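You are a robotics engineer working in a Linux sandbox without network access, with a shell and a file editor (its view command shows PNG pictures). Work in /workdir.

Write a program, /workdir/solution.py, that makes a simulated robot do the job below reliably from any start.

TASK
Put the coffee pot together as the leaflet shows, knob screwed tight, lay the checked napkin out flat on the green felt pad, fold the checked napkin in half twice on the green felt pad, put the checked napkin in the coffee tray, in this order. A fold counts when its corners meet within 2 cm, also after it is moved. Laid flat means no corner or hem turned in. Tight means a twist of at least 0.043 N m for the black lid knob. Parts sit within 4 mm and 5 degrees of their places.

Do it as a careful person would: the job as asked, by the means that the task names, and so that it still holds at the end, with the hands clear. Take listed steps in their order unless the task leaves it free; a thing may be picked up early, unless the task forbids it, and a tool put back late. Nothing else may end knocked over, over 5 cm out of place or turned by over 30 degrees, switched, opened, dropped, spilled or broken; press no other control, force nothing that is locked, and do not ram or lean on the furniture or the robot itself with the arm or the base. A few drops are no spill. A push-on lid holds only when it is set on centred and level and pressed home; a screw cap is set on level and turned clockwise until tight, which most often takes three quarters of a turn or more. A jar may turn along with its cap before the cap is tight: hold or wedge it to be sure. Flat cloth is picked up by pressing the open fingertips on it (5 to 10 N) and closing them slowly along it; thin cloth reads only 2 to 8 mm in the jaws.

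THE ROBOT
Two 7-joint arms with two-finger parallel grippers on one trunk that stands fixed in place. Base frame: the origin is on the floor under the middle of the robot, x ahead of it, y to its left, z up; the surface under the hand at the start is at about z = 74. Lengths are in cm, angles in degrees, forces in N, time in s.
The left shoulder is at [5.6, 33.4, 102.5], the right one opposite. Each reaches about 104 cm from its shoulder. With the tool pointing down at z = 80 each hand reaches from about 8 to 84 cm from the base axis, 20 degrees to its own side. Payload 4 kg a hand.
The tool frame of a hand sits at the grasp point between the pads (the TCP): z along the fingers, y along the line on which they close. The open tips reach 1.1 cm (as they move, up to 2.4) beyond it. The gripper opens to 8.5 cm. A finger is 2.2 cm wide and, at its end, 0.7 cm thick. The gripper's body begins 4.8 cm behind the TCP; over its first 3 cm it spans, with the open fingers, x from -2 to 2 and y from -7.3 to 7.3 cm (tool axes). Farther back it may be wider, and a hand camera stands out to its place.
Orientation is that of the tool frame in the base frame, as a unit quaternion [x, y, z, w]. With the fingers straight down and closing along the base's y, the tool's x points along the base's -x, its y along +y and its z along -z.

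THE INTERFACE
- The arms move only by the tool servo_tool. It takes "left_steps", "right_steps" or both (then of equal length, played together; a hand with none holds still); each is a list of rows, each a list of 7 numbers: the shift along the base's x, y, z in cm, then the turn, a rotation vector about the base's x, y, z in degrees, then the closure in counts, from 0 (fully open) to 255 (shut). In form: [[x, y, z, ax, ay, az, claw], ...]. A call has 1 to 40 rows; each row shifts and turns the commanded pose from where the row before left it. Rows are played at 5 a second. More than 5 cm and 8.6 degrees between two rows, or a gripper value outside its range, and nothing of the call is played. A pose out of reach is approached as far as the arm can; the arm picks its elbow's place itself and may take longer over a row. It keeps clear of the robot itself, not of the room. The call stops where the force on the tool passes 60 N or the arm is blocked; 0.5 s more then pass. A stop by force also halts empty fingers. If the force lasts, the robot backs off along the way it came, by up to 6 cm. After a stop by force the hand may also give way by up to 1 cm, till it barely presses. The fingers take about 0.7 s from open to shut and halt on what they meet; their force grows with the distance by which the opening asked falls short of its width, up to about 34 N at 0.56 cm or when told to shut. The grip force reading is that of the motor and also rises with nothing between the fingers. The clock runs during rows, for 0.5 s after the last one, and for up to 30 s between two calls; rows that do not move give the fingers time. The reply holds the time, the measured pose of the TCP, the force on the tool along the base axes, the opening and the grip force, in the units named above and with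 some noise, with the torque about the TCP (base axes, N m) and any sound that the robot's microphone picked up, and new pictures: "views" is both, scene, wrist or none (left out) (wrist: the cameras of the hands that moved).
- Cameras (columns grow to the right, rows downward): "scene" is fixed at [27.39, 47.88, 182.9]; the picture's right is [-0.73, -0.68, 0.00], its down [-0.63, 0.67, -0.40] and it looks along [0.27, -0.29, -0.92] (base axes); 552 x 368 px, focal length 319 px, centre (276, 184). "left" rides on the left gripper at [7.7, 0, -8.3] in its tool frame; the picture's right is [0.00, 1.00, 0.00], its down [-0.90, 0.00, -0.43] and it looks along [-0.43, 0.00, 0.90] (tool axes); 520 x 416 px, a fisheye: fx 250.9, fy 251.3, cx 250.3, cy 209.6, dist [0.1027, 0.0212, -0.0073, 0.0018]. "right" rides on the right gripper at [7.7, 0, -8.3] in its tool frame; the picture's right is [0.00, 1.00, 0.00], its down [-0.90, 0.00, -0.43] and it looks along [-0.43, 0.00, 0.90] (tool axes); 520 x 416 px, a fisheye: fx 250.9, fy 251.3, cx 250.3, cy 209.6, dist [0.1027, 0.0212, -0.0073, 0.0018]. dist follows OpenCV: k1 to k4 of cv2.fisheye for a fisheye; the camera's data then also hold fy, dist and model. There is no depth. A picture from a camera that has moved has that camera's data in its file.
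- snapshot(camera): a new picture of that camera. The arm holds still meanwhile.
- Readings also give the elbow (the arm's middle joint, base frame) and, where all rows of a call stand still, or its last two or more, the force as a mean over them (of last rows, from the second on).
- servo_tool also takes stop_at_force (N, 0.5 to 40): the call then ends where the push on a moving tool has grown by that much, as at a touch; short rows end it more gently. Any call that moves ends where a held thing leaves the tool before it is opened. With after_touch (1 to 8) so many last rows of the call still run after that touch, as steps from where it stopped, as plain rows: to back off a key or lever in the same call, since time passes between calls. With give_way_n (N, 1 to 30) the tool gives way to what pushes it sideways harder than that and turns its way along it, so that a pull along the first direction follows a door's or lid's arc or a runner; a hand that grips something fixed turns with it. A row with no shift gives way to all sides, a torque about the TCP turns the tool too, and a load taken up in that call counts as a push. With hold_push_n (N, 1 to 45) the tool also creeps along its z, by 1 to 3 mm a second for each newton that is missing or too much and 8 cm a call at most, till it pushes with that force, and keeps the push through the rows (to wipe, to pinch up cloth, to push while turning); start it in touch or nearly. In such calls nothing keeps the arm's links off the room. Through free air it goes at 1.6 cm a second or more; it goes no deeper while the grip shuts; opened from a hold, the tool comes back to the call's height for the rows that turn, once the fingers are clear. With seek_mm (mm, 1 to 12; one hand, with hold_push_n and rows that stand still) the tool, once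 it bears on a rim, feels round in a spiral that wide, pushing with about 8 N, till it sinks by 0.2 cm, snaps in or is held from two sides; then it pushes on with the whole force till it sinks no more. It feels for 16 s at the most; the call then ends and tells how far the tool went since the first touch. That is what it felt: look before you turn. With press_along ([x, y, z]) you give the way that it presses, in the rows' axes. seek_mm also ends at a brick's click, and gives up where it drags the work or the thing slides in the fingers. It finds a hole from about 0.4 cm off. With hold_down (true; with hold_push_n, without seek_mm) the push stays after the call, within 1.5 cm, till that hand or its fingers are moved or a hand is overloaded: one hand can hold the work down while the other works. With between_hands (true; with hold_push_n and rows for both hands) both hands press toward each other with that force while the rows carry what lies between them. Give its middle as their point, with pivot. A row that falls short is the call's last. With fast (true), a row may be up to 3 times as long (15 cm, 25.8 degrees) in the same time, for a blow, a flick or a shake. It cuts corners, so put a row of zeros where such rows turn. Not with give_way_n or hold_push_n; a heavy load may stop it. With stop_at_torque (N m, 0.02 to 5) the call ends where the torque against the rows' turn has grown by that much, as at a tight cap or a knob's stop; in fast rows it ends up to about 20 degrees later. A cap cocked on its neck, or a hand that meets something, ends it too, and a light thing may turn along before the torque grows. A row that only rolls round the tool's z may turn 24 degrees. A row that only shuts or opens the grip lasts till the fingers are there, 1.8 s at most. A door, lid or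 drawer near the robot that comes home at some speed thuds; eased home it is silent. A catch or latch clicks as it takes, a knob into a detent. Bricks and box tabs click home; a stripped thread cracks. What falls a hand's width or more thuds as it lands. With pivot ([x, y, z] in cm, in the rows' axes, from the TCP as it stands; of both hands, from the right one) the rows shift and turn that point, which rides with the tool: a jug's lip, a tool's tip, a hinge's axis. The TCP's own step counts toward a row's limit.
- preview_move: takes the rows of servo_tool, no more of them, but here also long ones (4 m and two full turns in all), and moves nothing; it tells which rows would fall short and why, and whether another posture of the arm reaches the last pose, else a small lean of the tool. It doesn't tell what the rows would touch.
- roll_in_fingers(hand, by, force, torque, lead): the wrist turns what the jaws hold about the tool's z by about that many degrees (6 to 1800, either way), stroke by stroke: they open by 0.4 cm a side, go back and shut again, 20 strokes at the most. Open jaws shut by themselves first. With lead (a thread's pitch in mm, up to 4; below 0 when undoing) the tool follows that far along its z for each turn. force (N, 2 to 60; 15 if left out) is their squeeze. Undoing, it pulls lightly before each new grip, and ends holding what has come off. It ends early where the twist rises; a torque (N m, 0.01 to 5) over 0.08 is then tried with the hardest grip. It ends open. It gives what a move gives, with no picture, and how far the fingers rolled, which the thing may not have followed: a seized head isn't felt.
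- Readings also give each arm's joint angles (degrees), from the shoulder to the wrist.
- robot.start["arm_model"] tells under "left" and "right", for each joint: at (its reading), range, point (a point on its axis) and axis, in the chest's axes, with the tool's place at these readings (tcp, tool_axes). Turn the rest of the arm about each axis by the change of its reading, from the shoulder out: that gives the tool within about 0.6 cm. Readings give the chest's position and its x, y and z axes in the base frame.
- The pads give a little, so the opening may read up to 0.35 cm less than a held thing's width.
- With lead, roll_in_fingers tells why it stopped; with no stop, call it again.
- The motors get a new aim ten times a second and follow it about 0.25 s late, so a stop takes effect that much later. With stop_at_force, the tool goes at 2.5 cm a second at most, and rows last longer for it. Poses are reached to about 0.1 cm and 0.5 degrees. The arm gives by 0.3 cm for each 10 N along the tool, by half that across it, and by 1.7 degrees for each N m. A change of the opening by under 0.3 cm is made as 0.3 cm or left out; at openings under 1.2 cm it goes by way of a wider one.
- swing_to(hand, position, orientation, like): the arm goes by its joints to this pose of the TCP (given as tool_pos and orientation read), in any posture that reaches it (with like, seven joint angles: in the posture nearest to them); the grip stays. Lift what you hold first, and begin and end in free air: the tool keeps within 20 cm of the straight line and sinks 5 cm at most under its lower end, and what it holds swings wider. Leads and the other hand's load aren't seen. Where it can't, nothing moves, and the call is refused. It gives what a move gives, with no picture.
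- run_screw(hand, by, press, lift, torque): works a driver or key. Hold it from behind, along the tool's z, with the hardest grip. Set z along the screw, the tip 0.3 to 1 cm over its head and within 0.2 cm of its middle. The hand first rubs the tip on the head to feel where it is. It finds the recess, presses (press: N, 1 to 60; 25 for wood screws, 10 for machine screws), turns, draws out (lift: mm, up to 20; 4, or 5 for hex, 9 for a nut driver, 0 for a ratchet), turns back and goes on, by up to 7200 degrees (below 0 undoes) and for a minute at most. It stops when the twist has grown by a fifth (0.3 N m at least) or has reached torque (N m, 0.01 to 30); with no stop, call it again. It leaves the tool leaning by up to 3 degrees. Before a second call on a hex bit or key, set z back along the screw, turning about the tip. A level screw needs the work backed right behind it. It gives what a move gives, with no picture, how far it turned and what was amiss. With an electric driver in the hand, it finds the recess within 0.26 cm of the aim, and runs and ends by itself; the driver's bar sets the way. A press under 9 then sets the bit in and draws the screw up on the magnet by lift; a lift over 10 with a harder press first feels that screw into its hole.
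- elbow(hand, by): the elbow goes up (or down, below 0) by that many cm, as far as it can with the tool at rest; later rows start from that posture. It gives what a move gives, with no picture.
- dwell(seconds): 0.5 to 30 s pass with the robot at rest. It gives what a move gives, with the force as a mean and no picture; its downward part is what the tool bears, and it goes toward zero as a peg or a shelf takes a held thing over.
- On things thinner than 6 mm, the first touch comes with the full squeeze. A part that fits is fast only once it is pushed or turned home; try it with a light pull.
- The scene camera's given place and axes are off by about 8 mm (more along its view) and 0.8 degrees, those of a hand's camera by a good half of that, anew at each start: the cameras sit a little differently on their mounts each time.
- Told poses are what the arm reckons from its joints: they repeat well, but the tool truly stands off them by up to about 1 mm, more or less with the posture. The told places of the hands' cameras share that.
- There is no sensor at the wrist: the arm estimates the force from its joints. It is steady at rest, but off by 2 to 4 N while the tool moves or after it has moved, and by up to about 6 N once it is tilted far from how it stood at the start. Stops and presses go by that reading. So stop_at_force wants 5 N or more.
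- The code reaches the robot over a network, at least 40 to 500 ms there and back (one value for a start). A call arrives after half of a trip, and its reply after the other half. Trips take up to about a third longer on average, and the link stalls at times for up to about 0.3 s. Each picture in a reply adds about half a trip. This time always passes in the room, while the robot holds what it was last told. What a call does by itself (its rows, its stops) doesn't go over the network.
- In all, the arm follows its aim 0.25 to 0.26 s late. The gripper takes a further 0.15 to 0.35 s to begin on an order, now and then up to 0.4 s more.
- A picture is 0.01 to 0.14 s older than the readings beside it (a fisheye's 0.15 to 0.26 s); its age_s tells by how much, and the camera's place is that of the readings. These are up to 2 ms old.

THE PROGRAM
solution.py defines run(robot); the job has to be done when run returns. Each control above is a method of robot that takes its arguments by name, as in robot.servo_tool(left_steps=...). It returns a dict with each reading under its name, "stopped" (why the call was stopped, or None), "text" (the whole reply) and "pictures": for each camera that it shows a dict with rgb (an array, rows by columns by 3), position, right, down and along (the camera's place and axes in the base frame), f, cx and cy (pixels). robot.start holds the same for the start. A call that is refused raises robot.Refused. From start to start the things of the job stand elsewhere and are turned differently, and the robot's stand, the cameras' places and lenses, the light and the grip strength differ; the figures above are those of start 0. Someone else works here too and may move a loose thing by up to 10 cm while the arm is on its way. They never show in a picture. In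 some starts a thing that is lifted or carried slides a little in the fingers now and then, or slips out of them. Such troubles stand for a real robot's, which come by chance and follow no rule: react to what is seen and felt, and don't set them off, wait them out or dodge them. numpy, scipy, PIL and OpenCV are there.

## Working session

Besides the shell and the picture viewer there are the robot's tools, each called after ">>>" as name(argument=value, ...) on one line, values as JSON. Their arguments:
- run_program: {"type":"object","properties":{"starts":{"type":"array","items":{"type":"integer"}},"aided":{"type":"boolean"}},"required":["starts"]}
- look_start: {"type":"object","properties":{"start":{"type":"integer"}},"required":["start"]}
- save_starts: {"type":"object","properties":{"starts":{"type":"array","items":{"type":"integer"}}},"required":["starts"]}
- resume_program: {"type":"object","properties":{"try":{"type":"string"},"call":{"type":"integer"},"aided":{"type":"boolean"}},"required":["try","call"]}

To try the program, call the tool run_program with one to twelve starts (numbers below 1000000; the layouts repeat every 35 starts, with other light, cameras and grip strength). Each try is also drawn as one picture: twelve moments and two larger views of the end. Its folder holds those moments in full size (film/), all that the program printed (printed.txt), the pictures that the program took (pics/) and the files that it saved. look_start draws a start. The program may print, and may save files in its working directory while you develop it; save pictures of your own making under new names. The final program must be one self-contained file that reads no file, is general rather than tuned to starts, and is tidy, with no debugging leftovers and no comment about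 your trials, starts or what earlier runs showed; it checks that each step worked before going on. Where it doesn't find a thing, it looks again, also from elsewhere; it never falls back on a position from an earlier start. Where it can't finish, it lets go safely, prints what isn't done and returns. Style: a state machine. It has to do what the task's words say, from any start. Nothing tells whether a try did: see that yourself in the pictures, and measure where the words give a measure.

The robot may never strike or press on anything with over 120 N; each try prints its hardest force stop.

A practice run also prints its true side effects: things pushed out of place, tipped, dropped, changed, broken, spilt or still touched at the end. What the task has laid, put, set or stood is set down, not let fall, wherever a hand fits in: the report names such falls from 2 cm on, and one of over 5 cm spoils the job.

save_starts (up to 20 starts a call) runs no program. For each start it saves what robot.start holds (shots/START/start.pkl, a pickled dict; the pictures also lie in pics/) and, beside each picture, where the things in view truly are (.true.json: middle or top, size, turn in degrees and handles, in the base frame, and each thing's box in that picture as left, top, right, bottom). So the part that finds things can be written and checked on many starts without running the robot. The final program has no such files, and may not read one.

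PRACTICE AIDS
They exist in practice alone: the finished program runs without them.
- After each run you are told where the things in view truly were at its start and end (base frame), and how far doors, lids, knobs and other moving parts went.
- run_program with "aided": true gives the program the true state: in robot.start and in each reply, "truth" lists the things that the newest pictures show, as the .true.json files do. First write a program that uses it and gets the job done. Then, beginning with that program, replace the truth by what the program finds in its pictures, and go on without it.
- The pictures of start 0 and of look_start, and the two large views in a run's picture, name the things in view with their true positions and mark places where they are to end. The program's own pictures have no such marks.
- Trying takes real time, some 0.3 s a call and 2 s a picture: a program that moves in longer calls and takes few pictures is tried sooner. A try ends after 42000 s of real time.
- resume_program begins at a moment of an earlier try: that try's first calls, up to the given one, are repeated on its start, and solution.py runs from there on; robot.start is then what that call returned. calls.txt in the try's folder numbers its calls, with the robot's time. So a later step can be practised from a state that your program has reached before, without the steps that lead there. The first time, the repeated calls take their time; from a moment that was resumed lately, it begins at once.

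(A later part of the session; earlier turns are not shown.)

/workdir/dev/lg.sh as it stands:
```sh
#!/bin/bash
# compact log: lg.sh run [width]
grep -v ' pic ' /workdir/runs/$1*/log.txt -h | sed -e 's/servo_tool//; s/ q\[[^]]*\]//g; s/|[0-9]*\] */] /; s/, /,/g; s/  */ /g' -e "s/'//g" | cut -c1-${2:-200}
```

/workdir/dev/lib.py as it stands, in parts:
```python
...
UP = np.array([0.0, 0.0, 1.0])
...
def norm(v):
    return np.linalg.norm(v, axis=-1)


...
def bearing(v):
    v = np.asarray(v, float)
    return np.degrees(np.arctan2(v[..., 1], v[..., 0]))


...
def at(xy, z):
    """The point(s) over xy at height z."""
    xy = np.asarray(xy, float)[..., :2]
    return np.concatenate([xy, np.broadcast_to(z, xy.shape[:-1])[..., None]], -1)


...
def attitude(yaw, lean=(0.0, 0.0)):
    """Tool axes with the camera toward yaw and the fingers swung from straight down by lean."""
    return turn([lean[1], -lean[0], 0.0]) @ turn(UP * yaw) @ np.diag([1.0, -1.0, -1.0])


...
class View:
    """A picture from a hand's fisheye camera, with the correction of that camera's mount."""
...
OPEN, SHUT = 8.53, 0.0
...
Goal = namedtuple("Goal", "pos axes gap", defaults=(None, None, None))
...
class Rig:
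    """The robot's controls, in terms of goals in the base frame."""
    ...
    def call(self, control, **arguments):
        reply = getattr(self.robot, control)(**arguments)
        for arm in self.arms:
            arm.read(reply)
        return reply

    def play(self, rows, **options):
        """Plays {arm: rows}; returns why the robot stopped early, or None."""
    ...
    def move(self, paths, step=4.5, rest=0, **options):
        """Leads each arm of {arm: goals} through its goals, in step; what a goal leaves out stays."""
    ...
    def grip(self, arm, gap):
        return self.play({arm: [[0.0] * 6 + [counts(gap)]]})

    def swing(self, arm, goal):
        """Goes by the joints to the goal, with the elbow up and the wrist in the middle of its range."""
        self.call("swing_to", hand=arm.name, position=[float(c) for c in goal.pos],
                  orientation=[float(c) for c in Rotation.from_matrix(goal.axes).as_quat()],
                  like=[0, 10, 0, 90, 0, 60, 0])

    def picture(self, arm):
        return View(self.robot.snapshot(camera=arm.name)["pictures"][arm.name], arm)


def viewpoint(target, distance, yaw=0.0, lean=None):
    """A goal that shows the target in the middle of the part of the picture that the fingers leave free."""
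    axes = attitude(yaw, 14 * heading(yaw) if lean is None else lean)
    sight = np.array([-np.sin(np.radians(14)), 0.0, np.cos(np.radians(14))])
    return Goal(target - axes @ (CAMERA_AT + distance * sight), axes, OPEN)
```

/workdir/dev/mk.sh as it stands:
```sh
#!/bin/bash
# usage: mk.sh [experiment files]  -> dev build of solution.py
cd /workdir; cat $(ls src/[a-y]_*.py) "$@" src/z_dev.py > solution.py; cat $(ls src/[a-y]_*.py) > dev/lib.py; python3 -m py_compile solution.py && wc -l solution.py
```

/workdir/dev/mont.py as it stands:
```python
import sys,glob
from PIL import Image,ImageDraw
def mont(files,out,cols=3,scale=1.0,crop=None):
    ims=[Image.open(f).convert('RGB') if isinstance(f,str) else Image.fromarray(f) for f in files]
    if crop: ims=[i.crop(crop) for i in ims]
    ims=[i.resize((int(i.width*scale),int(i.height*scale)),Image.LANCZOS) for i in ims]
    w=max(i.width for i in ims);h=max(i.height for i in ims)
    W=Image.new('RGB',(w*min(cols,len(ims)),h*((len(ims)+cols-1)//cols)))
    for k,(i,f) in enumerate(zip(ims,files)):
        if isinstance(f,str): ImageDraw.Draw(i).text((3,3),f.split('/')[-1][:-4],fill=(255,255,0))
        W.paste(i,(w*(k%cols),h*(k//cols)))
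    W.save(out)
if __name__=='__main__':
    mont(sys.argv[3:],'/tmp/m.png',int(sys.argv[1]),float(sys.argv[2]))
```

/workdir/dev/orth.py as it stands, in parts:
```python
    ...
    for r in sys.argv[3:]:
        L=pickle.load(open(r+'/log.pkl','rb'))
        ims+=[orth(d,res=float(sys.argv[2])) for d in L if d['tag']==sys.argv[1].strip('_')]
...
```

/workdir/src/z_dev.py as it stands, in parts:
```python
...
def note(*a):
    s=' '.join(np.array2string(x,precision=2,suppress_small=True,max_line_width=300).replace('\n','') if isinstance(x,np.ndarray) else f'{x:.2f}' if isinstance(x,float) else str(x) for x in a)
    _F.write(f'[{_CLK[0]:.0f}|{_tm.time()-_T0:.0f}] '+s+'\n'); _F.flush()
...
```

```bash
cd /workdir; cat > dev/e12.py <<'E'
def run(robot):
    g=Rig(robot); L,R=g.arms
    def pic(a,tag): g.tag=tag; return g.picture(a)
    def rep():
        pic(L,'knob'); note('TRUE',*[(n[-5:],TRUTH[n]['centre'],TRUTH[n]['yaw'],TRUTH[n]['foot_top_z'][1]) for n in('black lid knob','enamel lid')],[TRUTH[n]['yaw'] for n in('water sieve','filter chamber','blue enamel pot')],'rel',(TRUTH['black lid knob']['yaw']-TRUTH['enamel lid']['yaw'])%360)
    def reset(yaw):
        g.grip(L,4.2); g.move({L:[Goal(np.array([74.1,36.05,98.1]),attitude(yaw))]})
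    for tq in (.03,.05):
        reset(0); g.call('roll_in_fingers',hand='left',by=180,force=25,torque=tq,lead=4); rep()
    for push,d,n in ((3,8,5),(6,8,5),(10,8,5),(14,8,5),(1,-8,5),(3,-8,5),(5,-8,5),(8,-8,5),(1,8,20),(2,8,8),(3,8,8),(5,8,8),(8,8,8)):
        reset(0); g.grip(L,SHUT)
        g.play({L:[[0]*6+[255]]*3+[[0,0,0,*(L.axes[:,2]*d),255]]*n},hold_push_n=push); note('turned',d*n); rep()
    reset(0); g.grip(L,SHUT); rep(); g.move({L:[Goal(L.pos+UP*.6)]},rest=2); rep(); g.move({L:[Goal(L.pos-UP*.6)]},rest=2); g.grip(L,4.2)
E
dev/mk.sh dev/e12.py
```

```text
302 solution.py
```

>>> resume_program(try="016_start2", call=109, aided=true)

```text
start 2: the program ran to its end; ended at 546 s after 81 calls; force stops 0; side effects: none; picture: runs/018_start2/film.png
truly, at the start (base frame, cm): blue enamel pot middle [73.8, 36.0, 80.0], turned 4.0 degrees; filter chamber middle [73.4, 59.9, 78.0], turned 114.0 degrees; coffee tamper middle [58.1, 40.0, 76.7], turned -81.0 degrees; water sieve middle [55.2, 61.4, 74.9], turned -57.0 degrees; enamel lid middle [46.5, 34.7, 75.5], turned 156.0 degrees; black lid knob middle [70.5, 48.4, 75.1], turned -158.0 degrees; checked napkin middle [56.4, -25.2, 75.9], its own corners [[50.4, -14.8, 74.1], [46.7, -23.6, 74.9], [62.7, -26.1, 75.9], [57.3, -21.1, 74.4]], 20% lying open; green felt pad top [63.0, 10.3, 74.4], turned -90.0 degrees; coffee tray top [82.4, -24.2, 74.5], turned -65.0 degrees; coffee tray middle [82.4, -24.2, 75.5], turned -65.0 degrees
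truly, at the end (base frame, cm): blue enamel pot middle [73.8, 36.0, 80.0], turned 4.0 degrees; filter chamber middle [74.2, 36.1, 88.6], turned 89.0 degrees; water sieve middle [74.1, 36.2, 91.9], turned -172.0 degrees; enamel lid middle [74.0, 36.2, 93.5], turned -96.0 degrees; black lid knob middle [74.0, 36.2, 95.7], turned -11.0 degrees; checked napkin middle [56.4, -25.2, 75.9], its own corners [[50.4, -14.8, 74.1], [46.7, -23.6, 74.9], [62.7, -26.1, 75.9], [57.3, -21.1, 74.4]], 20% lying open; green felt pad top [63.0, 10.3, 74.4], turned -90.0 degrees; coffee tray top [82.4, -24.2, 74.5], turned -65.0 degrees; leaflet middle [98.7, 30.8, 87.3], turned -90.0 degrees; coffee tray middle [82.4, -24.2, 75.5], turned -65.0 degrees
```

```bash
cd /workdir; dev/lg.sh 018 260 | grep -E 'TRUE|turned|hold_push|heard|Error|roll_in'
```

```text
[387] #3 roll_in_fingers {by: 180,force: 25,torque: 0.03,lead: 4} |l [74.04,36.02,98.01] F[1.9,1.1,-2.0] T0.09 g3.8 fingers rolled: 180.0 / strokes: 5
[387] TRUE ( knob,[74.0,36.0,95.7],-148.0,96.8) (l lid,[74.0,36.0,93.5],127.0,95.1) [-93.0,92.0,4.0] rel 85.00
[412] #7 roll_in_fingers {by: 180,force: 25,torque: 0.05,lead: 4} |l [73.96,36.04,98.07] F[1.8,-0.1,-1.4] T-0.02 g3.84 fingers rolled: 180.0 / strokes: 3
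[412] TRUE ( knob,[74.0,36.0,95.7],32.0,96.8) (l lid,[74.0,36.0,93.5],-53.0,95.1) [-99.0,92.0,4.0] rel 85.00
[419] #12 {hold_push_n: 3} |l [74.12,36.06,98.13] F[1.9,0.3,2.7] T-0.01 g2.6 
[419] turned 40
[419] TRUE ( knob,[74.0,36.2,95.7],-6.0,96.8) (l lid,[74.0,36.2,93.5],-91.0,95.1) [-108.0,92.0,4.0] rel 85.00
[428] #17 {hold_push_n: 6} |l [74.08,35.94,97.75] F[1.2,1.7,5.1] T0.15 g2.56 
[428] turned 40
[428] TRUE ( knob,[74.0,36.0,95.7],-46.0,96.8) (l lid,[74.0,36.0,93.5],-131.0,95.1) [-118.0,92.0,4.0] rel 85.00
[437] #22 {hold_push_n: 10} |l [74.09,36.06,97.61] F[-1.1,0.3,10.5] T0.15 g2.52 
[437] turned 40
[437] TRUE ( knob,[74.0,36.1,95.7],-85.0,96.8) (l lid,[74.0,36.1,93.5],-170.0,95.1) [-134.0,92.0,4.0] rel 85.00
[445] #27 {hold_push_n: 14} |l [74.17,36.09,97.11] F[-0.3,-0.7,15.6] T0.15 g2.56 
[445] turned 40
[445] TRUE ( knob,[74.2,36.1,95.7],-123.0,96.8) (l lid,[74.2,36.1,93.5],152.0,95.1) [-155.0,92.0,4.0] rel 85.00
[455] #32 {hold_push_n: 1} |l [73.94,36.12,96.76] F[2.0,0.5,-1.0] T0.06 g2.56 
[455] turned -40
[455] TRUE ( knob,[73.7,35.9,95.7],-75.0,96.8) (l lid,[73.7,35.9,93.6],-160.0,95.1) [-151.0,92.0,4.0] rel 85.00
[462] #37 {hold_push_n: 3} |l [73.99,36.11,98.05] F[0.8,2.8,3.9] T-0.06 g2.52 
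[462] turned -40
[462] TRUE ( knob,[73.8,35.9,95.7],-35.0,96.8) (l lid,[73.8,35.9,93.5],-120.0,95.1) [-151.0,92.0,4.0] rel 85.00
[472] #42 {hold_push_n: 5} |l [74.14,36.07,97.81] F[-0.4,2.2,6.3] T0.0 g2.6 
[472] turned -40
[472] TRUE ( knob,[73.8,35.8,95.7],5.0,96.8) (l lid,[73.8,35.8,93.5],-103.0,95.1) [-150.0,92.0,4.0] rel 108.00
[480] #47 {hold_push_n: 8} |l [74.12,36.19,97.64] F[-1.4,3.5,7.0] T0.02 g2.6 
[480] turned -40
[480] TRUE ( knob,[73.9,36.0,95.7],45.0,96.8) (l lid,[73.9,36.0,93.5],-103.0,95.1) [-150.0,92.0,4.0] rel 148.00
[492] #52 {hold_push_n: 1} |l [74.17,35.91,97.23] F[2.2,1.3,0.3] T0.05 g2.52 
[492] turned 160
[492] TRUE ( knob,[74.4,36.0,95.7],-116.0,96.8) (l lid,[74.4,36.0,93.6],149.0,95.1) [-167.0,89.0,4.0] rel 95.00
[504] #57 {hold_push_n: 2} |l [74.12,36.09,98.1] F[1.0,1.9,0.7] T0.04 g2.6 
[504] turned 64
[504] TRUE ( knob,[74.2,35.8,95.7],-180.0,96.8) (l lid,[74.2,35.8,93.5],88.0,95.1) [-171.0,89.0,4.0] rel 92.00
[513] #62 {hold_push_n: 3} |l [74.13,35.94,97.98] F[1.2,1.9,4.2] T0.17 g2.6 
[513] turned 64
[513] TRUE ( knob,[74.2,35.8,95.7],116.0,96.8) (l lid,[74.2,35.8,93.6],25.0,95.2) [-171.0,89.0,4.0] rel 91.00
[523] #67 {hold_push_n: 5} |l [74.06,36.01,97.74] F[0.5,-1.2,4.9] T0.16 g2.6 
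[523] turned 64
[523] TRUE ( knob,[74.1,36.0,95.7],53.0,96.8) (l lid,[74.1,36.0,93.5],-36.0,95.1) [-171.0,89.0,4.0] rel 89.00
[533] #72 {hold_push_n: 8} |l [74.22,35.98,97.64] F[0.9,0.9,7.5] T0.2 g2.56 
[533] turned 64
[533] TRUE ( knob,[74.1,36.1,95.7],-11.0,96.8) (l lid,[74.1,36.1,93.5],-96.0,95.1) [-172.0,89.0,4.0] rel 85.00
[540] TRUE ( knob,[74.1,36.2,95.7],-11.0,96.8) (l lid,[74.1,36.2,93.5],-96.0,95.1) [-172.0,89.0,4.0] rel 85.00
[542] TRUE ( knob,[74.1,36.2,96.2],-11.0,97.4) (l lid,[74.1,36.2,94.1],-96.0,95.7) [-172.0,89.0,4.0] rel 85.00
```

```bash
cd /workdir; cat > dev/e13.py <<'E'
def run(robot):
    g=Rig(robot); L,R=g.arms
    def pic(a,tag): g.tag=tag; return g.picture(a)
    def T(n): return np.array(TRUTH[n]['centre'])
    for a in g.arms: g.swing(a,Goal(np.array([48,36*a.side,108.]),attitude(0,(14,0))))
    for a in (R,L):
        g.move({a:[viewpoint(np.array([58,5,74.]),42)]},rest=2); pic(a,'cal')
        pad=np.array(TRUTH['green felt pad']['top'])
        for yaw,d,lean in((80*a.side,34,(8,8*a.side)),(-70*a.side,34,(8,0))):
            g.move({a:[viewpoint(pad,d,yaw,lean)]},rest=2); pic(a,'cal')
        if a is R:
            g.move({a:[viewpoint(pad+[20,-30,0],40,0,(30,0))]},rest=2); pic(a,'tray')
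            g.move({a:[viewpoint(pad+[-7,-33,0],38)]},rest=2); pic(a,'heap')
    for dx,dy,yaw,lean in((-8,38,0,(14,0)),(10,38,0,(25,0)),(0,52,0,(14,10))):
        g.move({L:[viewpoint(pad+[dx,dy,0],38,yaw,lean)]},rest=2); pic(L,'survey')
    for n,h in (('blue enamel pot',12),('filter chamber',8),('coffee tamper',5.5),('water sieve',1.9),('enamel lid',3.1),('black lid knob',2.3)):
        c=T(n)[:2]; yaw=0 if h==12 else float(np.clip(bearing(c-T('blue enamel pot')[:2])%360,0,130)); A=attitude(yaw)
        g.move({L:[Goal(at(L.pos,94)),Goal(at(c,94),A),Goal(at(c,74+h+4))]},rest=2); pic(L,'hover '+n)
        if norm(T(n)[:2]-c)>.5: note('MOVED',n,c,T(n)); print('MOVED',n,c,T(n))
E
dev/mk.sh dev/e13.py
```

```text
308 solution.py
```

>>> run_program(starts=[1,3,4,5,7,8,11,13,15,16,17,19], aided=true)

```text
start 1: the program ran to its end; ended at 72 s after 36 calls; force stops 0; side effects: none; picture: runs/019_start1/film.png
truly, at the start (base frame, cm): blue enamel pot middle [65.6, 41.9, 80.0], turned -3.0 degrees; filter chamber middle [72.8, 59.4, 78.0], turned 3.0 degrees; coffee tamper middle [58.7, 53.6, 76.7], turned -78.0 degrees; water sieve middle [44.7, 63.5, 74.9], turned 30.0 degrees; enamel lid middle [44.8, 42.1, 75.5], turned -172.0 degrees; black lid knob middle [55.6, 72.8, 75.1], turned -65.0 degrees; checked napkin middle [49.9, -21.1, 75.7], its own corners [[43.6, -12.6, 74.4], [40.6, -18.7, 75.1], [61.1, -23.3, 74.1], [53.5, -15.2, 74.1]], 23% lying open; green felt pad top [58.0, 15.3, 74.4], turned -90.0 degrees; coffee tray top [83.2, -15.6, 74.5], turned -86.0 degrees
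truly, at the end (base frame, cm): blue enamel pot middle [65.6, 41.9, 80.0], turned -3.0 degrees; filter chamber middle [72.8, 59.4, 78.0], turned 3.0 degrees; coffee tamper middle [58.7, 53.6, 76.7], turned -78.0 degrees; water sieve middle [44.7, 63.5, 74.9], turned 30.0 degrees; enamel lid middle [53.9, 40.7, 75.5], turned -169.0 degrees; black lid knob middle [55.6, 72.8, 75.1], turned -65.0 degrees; checked napkin middle [49.9, -21.1, 75.7], its own corners [[43.6, -12.6, 74.4], [40.6, -18.7, 75.1], [61.1, -23.3, 74.1], [53.5, -15.2, 74.1]], 23% lying open; green felt pad top [58.0, 15.3, 74.4], turned -90.0 degrees; coffee tray top [83.2, -15.6, 74.5], turned -86.0 degrees
MOVED enamel lid [44.8 42.1] [53.9 40.7 75.5]

start 3: the program ran to its end; ended at 79 s after 36 calls; force stops 0; side effects: none; picture: runs/019_start3/film.png
truly, at the start (base frame, cm): blue enamel pot middle [65.5, 25.6, 80.0], turned 5.0 degrees; filter chamber middle [74.2, 49.6, 78.0], turned -169.0 degrees; coffee tamper middle [51.0, 38.2, 76.7], turned -113.0 degrees; water sieve middle [55.7, 50.9, 74.9], turned -74.0 degrees; enamel lid middle [47.4, 23.9, 75.5], turned 102.0 degrees; black lid knob middle [43.2, 39.4, 75.1], turned 148.0 degrees; checked napkin middle [47.8, -29.4, 75.9], its own corners [[45.2, -19.9, 74.1], [38.5, -26.3, 74.2], [52.6, -30.5, 77.5], [50.9, -24.6, 74.7]], 19% lying open; green felt pad top [58.0, 0.3, 74.4], turned -90.0 degrees; coffee tray top [77.7, -37.0, 74.5], turned -113.0 degrees; coffee tray middle [77.7, -37.0, 75.5], turned -113.0 degrees
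truly, at the end (base frame, cm): blue enamel pot middle [65.5, 25.6, 80.0], turned 5.0 degrees; filter chamber middle [74.2, 49.6, 78.0], turned -169.0 degrees; coffee tamper middle [51.0, 38.2, 76.7], turned -113.0 degrees; water sieve middle [55.7, 50.9, 74.9], turned -74.0 degrees; enamel lid middle [47.4, 23.9, 75.5], turned 102.0 degrees; black lid knob middle [43.2, 39.4, 75.1], turned 148.0 degrees; checked napkin middle [47.8, -29.4, 75.9], its own corners [[45.2, -19.9, 74.1], [38.5, -26.3, 74.2], [52.6, -30.5, 77.5], [50.9, -24.6, 74.7]], 19% lying open; green felt pad top [58.0, 0.3, 74.4], turned -90.0 degrees; coffee tray top [77.7, -37.0, 74.5], turned -113.0 degrees; coffee tray middle [77.7, -37.0, 75.5], turned -113.0 degrees

start 4: the program ran to its end; ended at 75 s after 36 calls; force stops 0; side effects: none; picture: runs/019_start4/film.png
truly, at the start (base frame, cm): blue enamel pot middle [62.9, 25.7, 80.0], turned 3.0 degrees; filter chamber middle [74.4, 39.5, 78.0], turned -179.0 degrees; coffee tamper middle [64.3, 53.5, 76.7], turned -34.0 degrees; water sieve middle [44.0, 41.1, 74.9], turned 82.0 degrees; enamel lid middle [44.2, 28.9, 75.5], turned -4.0 degrees; black lid knob middle [60.3, 38.9, 75.1], turned -51.0 degrees; checked napkin middle [48.8, -38.3, 75.7], its own corners [[39.8, -28.1, 77.2], [38.9, -34.6, 75.0], [57.0, -41.7, 74.1], [51.0, -33.8, 74.7]], 25% lying open; green felt pad top [58.0, 0.3, 74.4], turned -90.0 degrees; coffee tray top [80.2, -31.1, 74.5], turned -54.0 degrees
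truly, at the end (base frame, cm): blue enamel pot middle [62.9, 25.7, 80.0], turned 3.0 degrees; filter chamber middle [74.4, 39.5, 78.0], turned -179.0 degrees; coffee tamper middle [64.3, 53.5, 76.7], turned -34.0 degrees; water sieve middle [44.0, 41.1, 74.9], turned 82.0 degrees; enamel lid middle [44.2, 28.9, 75.5], turned -4.0 degrees; black lid knob middle [60.3, 38.9, 75.1], turned -51.0 degrees; checked napkin middle [48.8, -38.3, 75.7], its own corners [[39.8, -28.1, 77.2], [38.9, -34.6, 75.0], [57.0, -41.7, 74.1], [51.0, -33.8, 74.7]], 25% lying open; green felt pad top [58.0, 0.3, 74.4], turned -90.0 degrees; coffee tray top [80.2, -31.1, 74.5], turned -54.0 degrees; leaflet middle [93.4, 16.3, 87.3], turned -99.0 degrees; coffee tray middle [80.2, -31.1, 75.5], turned -54.0 degrees

start 5: the program ran to its end; ended at 71 s after 36 calls; force stops 0; side effects: none; picture: runs/019_start5/film.png
truly, at the start (base frame, cm): blue enamel pot middle [67.5, 29.8, 80.0], turned 24.0 degrees; filter chamber middle [75.0, 46.5, 78.0], turned 94.0 degrees; coffee tamper middle [61.5, 45.4, 76.7], turned 124.0 degrees; water sieve middle [51.8, 60.1, 74.9], turned -166.0 degrees; enamel lid middle [47.2, 35.0, 75.5], turned -18.0 degrees; black lid knob middle [51.9, 47.5, 75.1], turned -37.0 degrees; checked napkin middle [56.9, -21.4, 75.5], its own corners [[49.5, -11.1, 74.5], [47.5, -18.6, 75.4], [66.1, -27.6, 74.1], [58.1, -14.6, 75.8]], 24% lying open; green felt pad top [63.0, 5.3, 74.4], turned -90.0 degrees; coffee tray top [89.7, -28.6, 74.5], turned -68.0 degrees
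truly, at the end (base frame, cm): blue enamel pot middle [67.5, 29.8, 80.0], turned 24.0 degrees; filter chamber middle [75.0, 46.5, 78.0], turned 94.0 degrees; coffee tamper middle [61.5, 45.4, 76.7], turned 124.0 degrees; water sieve middle [51.8, 60.1, 74.9], turned -166.0 degrees; enamel lid middle [47.2, 35.0, 75.5], turned -18.0 degrees; black lid knob middle [51.9, 47.5, 75.1], turned -37.0 degrees; checked napkin middle [56.9, -21.4, 75.5], its own corners [[49.5, -11.1, 74.5], [47.5, -18.6, 75.4], [66.1, -27.6, 74.1], [58.1, -14.6, 75.8]], 24% lying open; green felt pad top [63.0, 5.3, 74.4], turned -90.0 degrees; coffee tray top [89.7, -28.6, 74.5], turned -68.0 degrees

start 7: the program ran to its end; ended at 73 s after 36 calls; force stops 0; side effects: none; picture: runs/019_start7/film.png
truly, at the start (base frame, cm): blue enamel pot middle [68.4, 40.0, 80.0], turned -3.0 degrees; filter chamber middle [67.9, 52.7, 78.0], turned -81.0 degrees; coffee tamper middle [50.1, 54.6, 76.7], turned 36.0 degrees; water sieve middle [50.0, 67.5, 74.9], turned 104.0 degrees; enamel lid middle [46.3, 39.4, 75.5], turned -94.0 degrees; black lid knob middle [62.7, 63.2, 75.1], turned 28.0 degrees; checked napkin middle [48.9, -18.4, 76.1], its own corners [[41.9, -8.6, 74.1], [40.3, -19.7, 74.1], [50.7, -18.5, 80.0], [50.6, -11.0, 74.1]], 20% lying open; green felt pad top [58.0, 15.3, 74.4], turned -90.0 degrees; coffee tray top [75.4, -18.1, 74.5], turned -87.0 degrees
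truly, at the end (base frame, cm): blue enamel pot middle [68.4, 40.0, 80.0], turned -3.0 degrees; filter chamber middle [67.9, 52.7, 78.0], turned -81.0 degrees; coffee tamper middle [50.1, 54.6, 76.7], turned 36.0 degrees; water sieve middle [50.0, 67.5, 74.9], turned 104.0 degrees; enamel lid middle [46.3, 39.4, 75.5], turned -94.0 degrees; black lid knob middle [62.7, 63.2, 75.1], turned 28.0 degrees; checked napkin middle [48.9, -18.4, 76.1], its own corners [[41.9, -8.6, 74.1], [40.3, -19.7, 74.1], [50.7, -18.5, 80.0], [50.6, -11.0, 74.1]], 20% lying open; green felt pad top [58.0, 15.3, 74.4], turned -90.0 degrees; coffee tray top [75.4, -18.1, 74.5], turned -87.0 degrees; leaflet middle [91.1, 34.0, 87.3], turned -91.0 degrees; coffee tray middle [75.4, -18.1, 75.5], turned -87.0 degrees

start 8: the program ran to its end; ended at 70 s after 36 calls; force stops 0; side effects: none; picture: runs/019_start8/film.png
truly, at the start (base frame, cm): blue enamel pot middle [70.8, 23.2, 80.0], turned 0.0 degrees; filter chamber middle [67.5, 35.0, 78.0], turned -90.0 degrees; coffee tamper middle [74.7, 47.2, 76.7], turned 142.0 degrees; water sieve middle [50.7, 42.6, 74.9], turned 95.0 degrees; enamel lid middle [52.0, 21.6, 75.5], turned -84.0 degrees; black lid knob middle [51.5, 30.7, 75.1], turned 150.0 degrees; checked napkin middle [51.8, -40.8, 75.6], its own corners [[45.0, -32.5, 74.1], [41.5, -40.5, 75.0], [62.3, -44.3, 74.2], [52.2, -35.5, 74.8]], 23% lying open; green felt pad top [58.0, -4.7, 74.4], turned -90.0 degrees; coffee tray top [87.5, -28.6, 74.5], turned -118.0 degrees
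truly, at the end (base frame, cm): blue enamel pot middle [70.8, 23.2, 80.0], turned 0.0 degrees; filter chamber middle [67.5, 35.0, 78.0], turned -90.0 degrees; coffee tamper middle [74.7, 47.2, 76.7], turned 142.0 degrees; water sieve middle [50.7, 42.6, 74.9], turned 95.0 degrees; enamel lid middle [52.0, 21.6, 75.5], turned -84.0 degrees; black lid knob middle [51.5, 30.7, 75.1], turned 150.0 degrees; checked napkin middle [51.8, -40.8, 75.6], its own corners [[45.0, -32.5, 74.1], [41.5, -40.5, 75.0], [62.3, -44.3, 74.2], [52.2, -35.5, 74.8]], 23% lying open; green felt pad top [58.0, -4.7, 74.4], turned -90.0 degrees; coffee tray top [87.5, -28.6, 74.5], turned -118.0 degrees

start 11: the program ran to its end; ended at 79 s after 36 calls; force stops 0; side effects: none; picture: runs/019_start11/film.png
truly, at the start (base frame, cm): blue enamel pot middle [71.1, 21.6, 80.0], turned 2.0 degrees; filter chamber middle [74.5, 39.7, 78.0], turned -148.0 degrees; coffee tamper middle [48.2, 49.2, 76.7], turned -108.0 degrees; water sieve middle [48.1, 35.1, 74.9], turned -69.0 degrees; enamel lid middle [42.0, 20.2, 75.5], turned -169.0 degrees; black lid knob middle [58.9, 41.3, 75.1], turned 66.0 degrees; checked napkin middle [49.3, -39.8, 75.9], its own corners [[46.1, -30.7, 74.1], [40.6, -36.5, 74.1], [53.1, -41.2, 78.1], [56.5, -35.7, 74.7]], 20% lying open; green felt pad top [58.0, -4.7, 74.4], turned -90.0 degrees; coffee tray top [88.7, -34.3, 74.5], turned -57.0 degrees
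truly, at the end (base frame, cm): blue enamel pot middle [71.1, 21.6, 80.0], turned 2.0 degrees; filter chamber middle [74.5, 39.7, 78.0], turned -148.0 degrees; coffee tamper middle [48.2, 49.2, 76.7], turned -108.0 degrees; water sieve middle [48.1, 35.1, 74.9], turned -69.0 degrees; enamel lid middle [42.0, 20.2, 75.5], turned -169.0 degrees; black lid knob middle [58.9, 41.3, 75.1], turned 66.0 degrees; checked napkin middle [49.3, -39.8, 75.9], its own corners [[46.1, -30.7, 74.1], [40.6, -36.5, 74.1], [53.1, -41.2, 78.1], [56.5, -35.7, 74.7]], 20% lying open; green felt pad top [58.0, -4.7, 74.4], turned -90.0 degrees; coffee tray top [88.7, -34.3, 74.5], turned -57.0 degrees

start 13: the program ran to its end; ended at 83 s after 36 calls; force stops 0; side effects: none; picture: runs/019_start13/film.png
truly, at the start (base frame, cm): blue enamel pot middle [63.7, 44.4, 80.0], turned -17.0 degrees; filter chamber middle [73.7, 63.9, 78.0], turned 22.0 degrees; coffee tamper middle [54.6, 68.2, 76.7], turned -154.0 degrees; water sieve middle [44.7, 54.9, 74.9], turned -95.0 degrees; enamel lid middle [43.6, 42.0, 75.5], turned 95.0 degrees; black lid knob middle [55.3, 58.0, 75.1], turned 154.0 degrees; checked napkin middle [51.6, -18.9, 75.7], its own corners [[46.5, -10.7, 74.1], [41.6, -17.0, 75.5], [56.3, -21.3, 74.1], [54.8, -14.6, 74.1]], 24% lying open; green felt pad top [58.0, 15.3, 74.4], turned -90.0 degrees; coffee tray top [74.3, -21.2, 74.5], turned -93.0 degrees
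truly, at the end (base frame, cm): blue enamel pot middle [63.7, 44.4, 80.0], turned -17.0 degrees; filter chamber middle [73.7, 63.9, 78.0], turned 22.0 degrees; coffee tamper middle [54.6, 68.2, 76.7], turned -154.0 degrees; water sieve middle [44.7, 54.9, 74.9], turned -95.0 degrees; enamel lid middle [43.6, 42.0, 75.5], turned 95.0 degrees; black lid knob middle [55.3, 58.0, 75.1], turned 154.0 degrees; checked napkin middle [51.6, -18.9, 75.7], its own corners [[46.5, -10.7, 74.1], [41.6, -17.0, 75.5], [56.3, -21.3, 74.1], [54.8, -14.6, 74.1]], 24% lying open; green felt pad top [58.0, 15.3, 74.4], turned -90.0 degrees; coffee tray top [74.3, -21.2, 74.5], turned -93.0 degrees; coffee tray middle [74.3, -21.2, 75.5], turned -93.0 degrees

start 15: the program ran to its end; ended at 69 s after 36 calls; force stops 0; side effects: none; picture: runs/019_start15/film.png
truly, at the start (base frame, cm): blue enamel pot middle [66.5, 32.0, 80.0], turned 174.0 degrees; filter chamber middle [69.5, 45.6, 78.0], turned -89.0 degrees; coffee tamper middle [42.1, 45.3, 76.7], turned -6.0 degrees; water sieve middle [56.1, 52.1, 74.9], turned 142.0 degrees; enamel lid middle [44.5, 28.3, 75.5], turned -124.0 degrees; black lid knob middle [74.5, 57.0, 75.1], turned -22.0 degrees; checked napkin middle [48.4, -28.6, 75.8], its own corners [[40.6, -19.2, 74.1], [37.6, -28.3, 74.1], [56.3, -29.8, 74.1], [48.0, -24.2, 75.7]], 26% lying open; green felt pad top [58.0, 5.3, 74.4], turned -90.0 degrees; coffee tray top [89.0, -19.6, 74.5], turned -99.0 degrees
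truly, at the end (base frame, cm): blue enamel pot middle [66.5, 32.0, 80.0], turned 174.0 degrees; filter chamber middle [69.5, 45.6, 78.0], turned -89.0 degrees; coffee tamper middle [42.1, 45.3, 76.7], turned -6.0 degrees; water sieve middle [56.1, 52.1, 74.9], turned 142.0 degrees; enamel lid middle [52.3, 33.1, 75.5], turned -121.0 degrees; black lid knob middle [74.5, 57.0, 75.1], turned -22.0 degrees; checked napkin middle [48.4, -28.6, 75.8], its own corners [[40.6, -19.2, 74.1], [37.6, -28.3, 74.1], [56.3, -29.8, 74.1], [48.0, -24.2, 75.7]], 26% lying open; green felt pad top [58.0, 5.3, 74.4], turned -90.0 degrees; coffee tray top [89.0, -19.6, 74.5], turned -99.0 degrees; leaflet middle [94.9, 27.7, 87.3], turned -94.0 degrees
MOVED enamel lid [44.5 28.3] [52.3 33.1 75.5]

start 16: the program ran to its end; ended at 74 s after 36 calls; force stops 0; side effects: none; picture: runs/019_start16/film.png
truly, at the start (base frame, cm): blue enamel pot middle [60.8, 32.5, 80.0], turned 100.0 degrees; filter chamber middle [67.7, 55.5, 78.0], turned -172.0 degrees; coffee tamper middle [54.2, 58.2, 76.7], turned 33.0 degrees; water sieve middle [46.1, 42.8, 74.9], turned -103.0 degrees; enamel lid middle [42.9, 29.1, 75.5], turned 75.0 degrees; black lid knob middle [40.4, 58.2, 75.1], turned 112.0 degrees; checked napkin middle [51.0, -24.2, 75.6], its own corners [[43.1, -16.3, 74.1], [40.8, -23.6, 75.4], [60.7, -28.3, 74.1], [53.3, -19.2, 75.9]], 26% lying open; green felt pad top [58.0, 5.3, 74.4], turned -90.0 degrees; coffee tray top [84.9, -28.4, 74.5], turned -95.0 degrees
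truly, at the end (base frame, cm): blue enamel pot middle [60.8, 32.5, 80.0], turned 100.0 degrees; filter chamber middle [67.7, 55.5, 78.0], turned -172.0 degrees; coffee tamper middle [54.2, 58.2, 76.7], turned 33.0 degrees; water sieve middle [46.1, 42.8, 74.9], turned -103.0 degrees; enamel lid middle [42.9, 29.1, 75.5], turned 75.0 degrees; black lid knob middle [40.4, 58.2, 75.1], turned 112.0 degrees; checked napkin middle [51.0, -24.2, 75.6], its own corners [[43.1, -16.3, 74.1], [40.8, -23.6, 75.4], [60.7, -28.3, 74.1], [53.3, -19.2, 75.9]], 26% lying open; green felt pad top [58.0, 5.3, 74.4], turned -90.0 degrees; coffee tray top [84.9, -28.4, 74.5], turned -95.0 degrees

start 17: the program ran to its end; ended at 82 s after 36 calls; force stops 0; side effects: none; picture: runs/019_start17/film.png
truly, at the start (base frame, cm): blue enamel pot middle [65.5, 29.9, 80.1], turned -178.0 degrees; filter chamber middle [50.5, 47.7, 78.0], turned 176.0 degrees; coffee tamper middle [72.4, 46.0, 76.7], turned -47.0 degrees; water sieve middle [70.3, 60.0, 74.9], turned 90.0 degrees; enamel lid middle [44.5, 30.9, 75.5], turned 14.0 degrees; black lid knob middle [61.5, 39.9, 75.1], turned -170.0 degrees; checked napkin middle [50.1, -22.1, 75.9], its own corners [[45.6, -11.6, 74.5], [42.9, -19.5, 75.1], [47.4, -23.9, 78.1], [55.0, -15.7, 74.1]], 21% lying open; green felt pad top [58.0, 5.3, 74.4], turned -90.0 degrees; coffee tray top [74.8, -31.8, 74.5], turned -84.0 degrees
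truly, at the end (base frame, cm): blue enamel pot middle [65.5, 29.9, 80.1], turned -178.0 degrees; filter chamber middle [50.5, 47.7, 78.0], turned 176.0 degrees; coffee tamper middle [72.4, 46.0, 76.7], turned -47.0 degrees; water sieve middle [70.3, 60.0, 74.9], turned 90.0 degrees; enamel lid middle [44.5, 30.9, 75.5], turned 14.0 degrees; black lid knob middle [61.5, 39.9, 75.1], turned -170.0 degrees; checked napkin middle [50.1, -22.1, 75.9], its own corners [[45.6, -11.6, 74.5], [42.9, -19.5, 75.1], [47.4, -23.9, 78.1], [55.0, -15.7, 74.1]], 21% lying open; green felt pad top [58.0, 5.3, 74.4], turned -90.0 degrees; coffee tray top [74.8, -31.8, 74.5], turned -84.0 degrees; leaflet middle [96.9, 28.4, 87.3], turned -95.0 degrees; coffee tray middle [74.8, -31.8, 75.5], turned -84.0 degrees

start 19: the program ran to its end; ended at 74 s after 36 calls; force stops 0; side effects: none; picture: runs/019_start19/film.png
truly, at the start (base frame, cm): blue enamel pot middle [71.3, 37.1, 80.0], turned 5.0 degrees; filter chamber middle [74.3, 50.6, 78.0], turned -101.0 degrees; coffee tamper middle [41.0, 57.2, 76.7], turned 55.0 degrees; water sieve middle [48.2, 42.4, 74.9], turned 158.0 degrees; enamel lid middle [68.7, 66.0, 75.5], turned -87.0 degrees; black lid knob middle [58.2, 49.2, 75.1], turned 119.0 degrees; checked napkin middle [48.9, -19.9, 75.5], its own corners [[40.8, -10.1, 74.1], [38.7, -20.4, 74.3], [56.4, -21.4, 74.1], [49.0, -15.1, 74.4]], 23% lying open; green felt pad top [58.0, 10.3, 74.4], turned -90.0 degrees; coffee tray top [83.3, -21.7, 74.5], turned -62.0 degrees; coffee tray middle [83.3, -21.7, 75.5], turned -62.0 degrees
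truly, at the end (base frame, cm): blue enamel pot middle [71.3, 37.1, 80.0], turned 5.0 degrees; filter chamber middle [74.3, 50.6, 78.0], turned -101.0 degrees; coffee tamper middle [41.0, 57.2, 76.7], turned 55.0 degrees; water sieve middle [48.2, 42.4, 74.9], turned 158.0 degrees; enamel lid middle [68.7, 66.0, 75.5], turned -87.0 degrees; black lid knob middle [58.2, 49.2, 75.1], turned 119.0 degrees; checked napkin middle [48.9, -19.9, 75.5], its own corners [[40.8, -10.1, 74.1], [38.7, -20.4, 74.3], [56.4, -21.4, 74.1], [49.0, -15.1, 74.4]], 23% lying open; green felt pad top [58.0, 10.3, 74.4], turned -90.0 degrees; coffee tray top [83.3, -21.7, 74.5], turned -62.0 degrees
```

```bash
cd /workdir; tail -qn1 runs/019*/log.txt | tr '\n' ' '; ls -l --time-style=full-iso runs/019*/film.png | awk '{print $7}' | cut -c1-8 | tr '\n' ' '
cat > dev/ld.py <<'E'
import pickle,glob,sys
sys.path.insert(0,'/workdir/dev')
from lib import *
import lib
from mont import mont
np.set_printoptions(precision=2,suppress=True,linewidth=200)
def load(run):
    out=[]
    for i,d in enumerate(pickle.load(open(run+'/log.pkl','rb'))):
        v=View.__new__(View); v.__dict__.update(d['view']); v.rgb=cv2.imdecode(v.rgb,1); v.tool=Goal(*v.tool)
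        v.tag,v.truth,v.arm,v.i,v.call,v.run=d['tag'],d['truth'],d['arm'],i,d['call'],run.split('/')[-1]; out.append(v)
    return out
def runs(*pre): return [r for p in pre for r in sorted(glob.glob(f'/workdir/runs/{p}*' if '_' not in p else f'/workdir/runs/{p}'),key=lambda s:int(s.split('start')[-1]))]
def label(im,s,y=12): im=np.ascontiguousarray(im); cv2.putText(im,s,(3,y),0,.45,(0,0,0),3); cv2.putText(im,s,(3,y),0,.45,(255,255,0),1); return im
E
cd dev; python3 -c "
from ld import *
mont([label([v for v in load(r) if v.tag=='survey'][2].rgb,r[-7:]) for r in runs('019')],'/tmp/m.png',4,.92)"
```

```text
[72|71] end [79|76] end [82|78] end [69|69] end [74|73] end [81|76] end [74|72] end [78|76] end [74|71] end [71|73] end [72|73] end [70|70] end 00:00:00 00:00:00 00:00:00 00:00:00 00:00:00 00:00:00 00:00:00 00:00:00 00:00:00 00:00:00 00:00:00 00:00:00 
```

View /tmp/m.png

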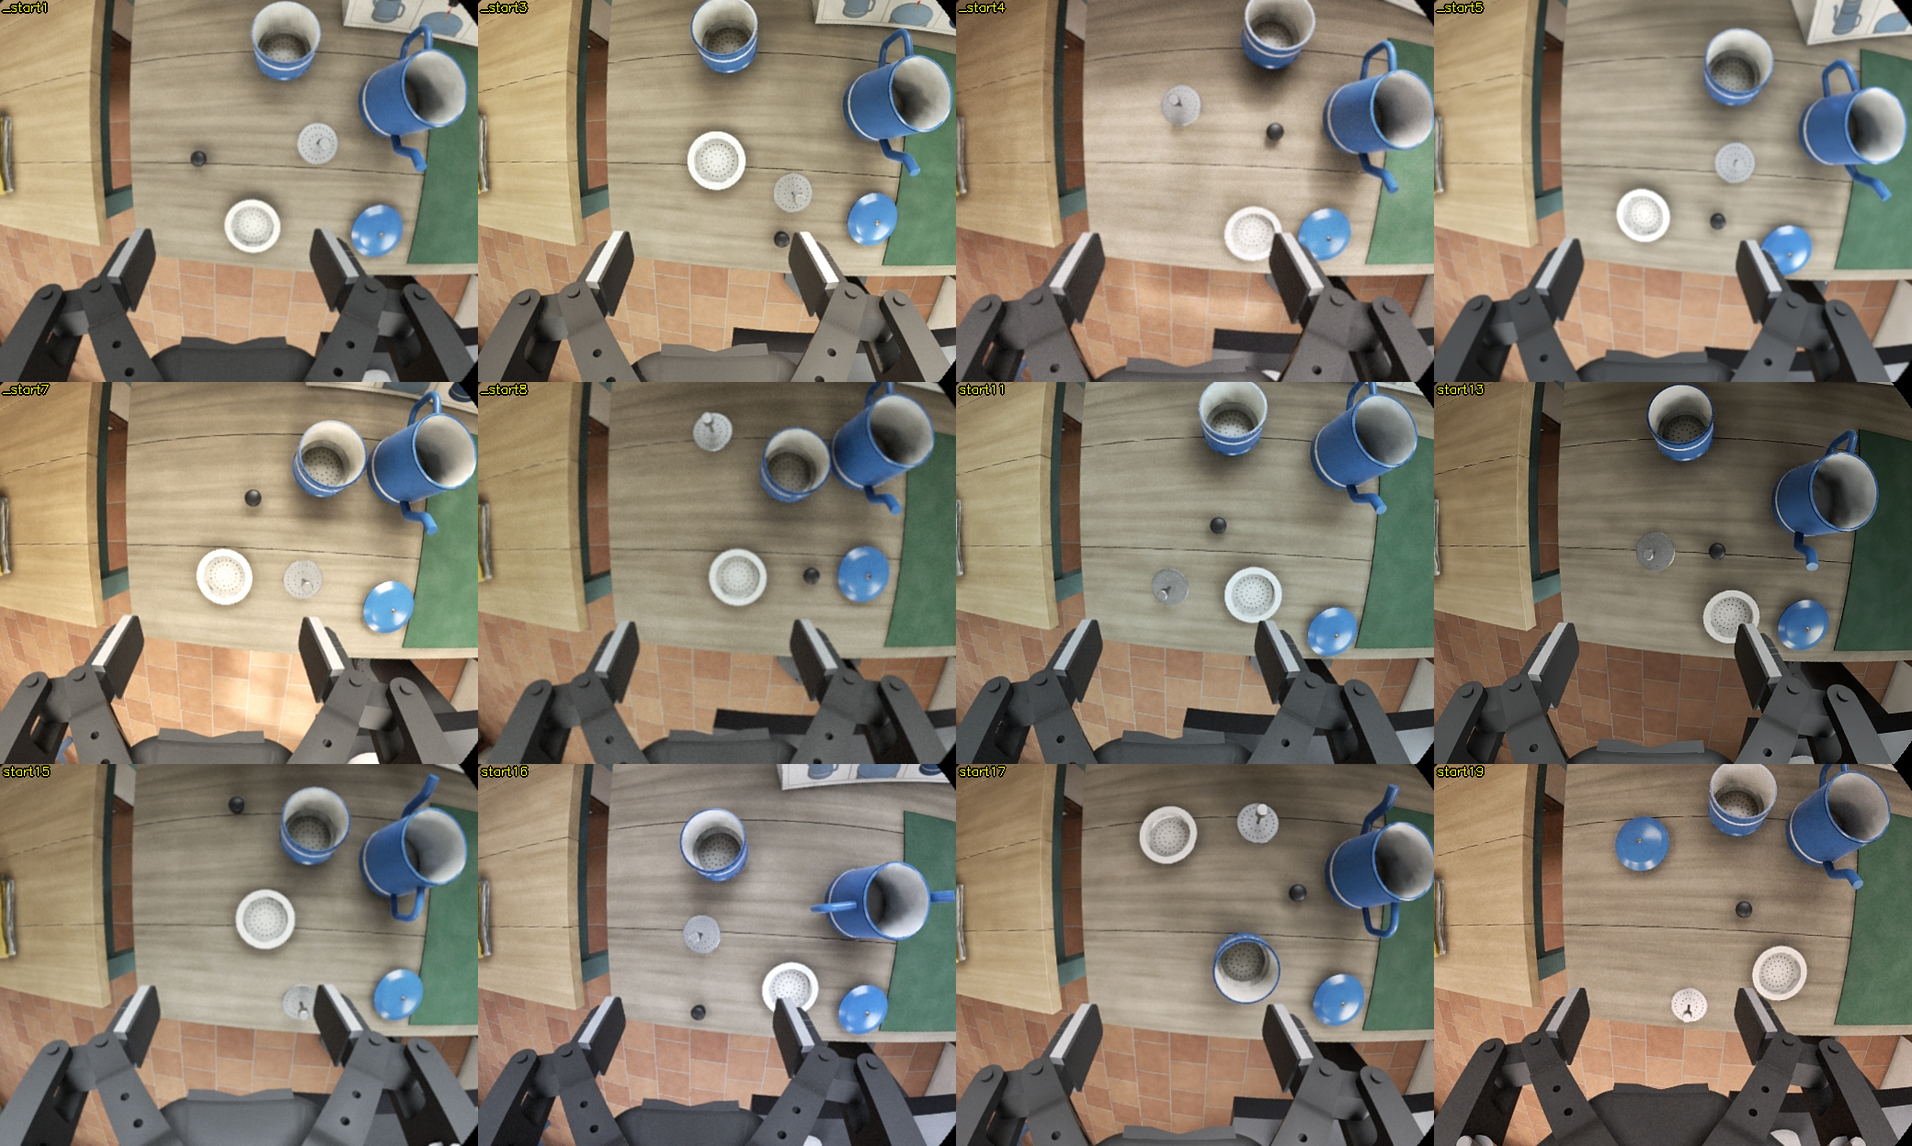

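```bash
cd /workdir/dev; python3 -c "
from ld import *
ims=[]
for r in runs('019')[::2]+runs('019')[7:8]:
    ims+=[v.rgb[110:350,130:370] for v in load(r) if v.tag.startswith('hover')]
ims=[ims[j*6+i] for i in range(6) for j in range(7)]
mont(ims,'/tmp/m.png',7,.9)
mont([label(v.rgb[60:400,60:440],v.tag) for v in load(runs('015')[1]) if v.tag.split()[0] in('lifted','over') and 'knob' not in v.tag or v.tag in('pot0','pot1','pot2','pot3')],'/tmp/m2.png',6,.8)"
```

```text
(no output)
```

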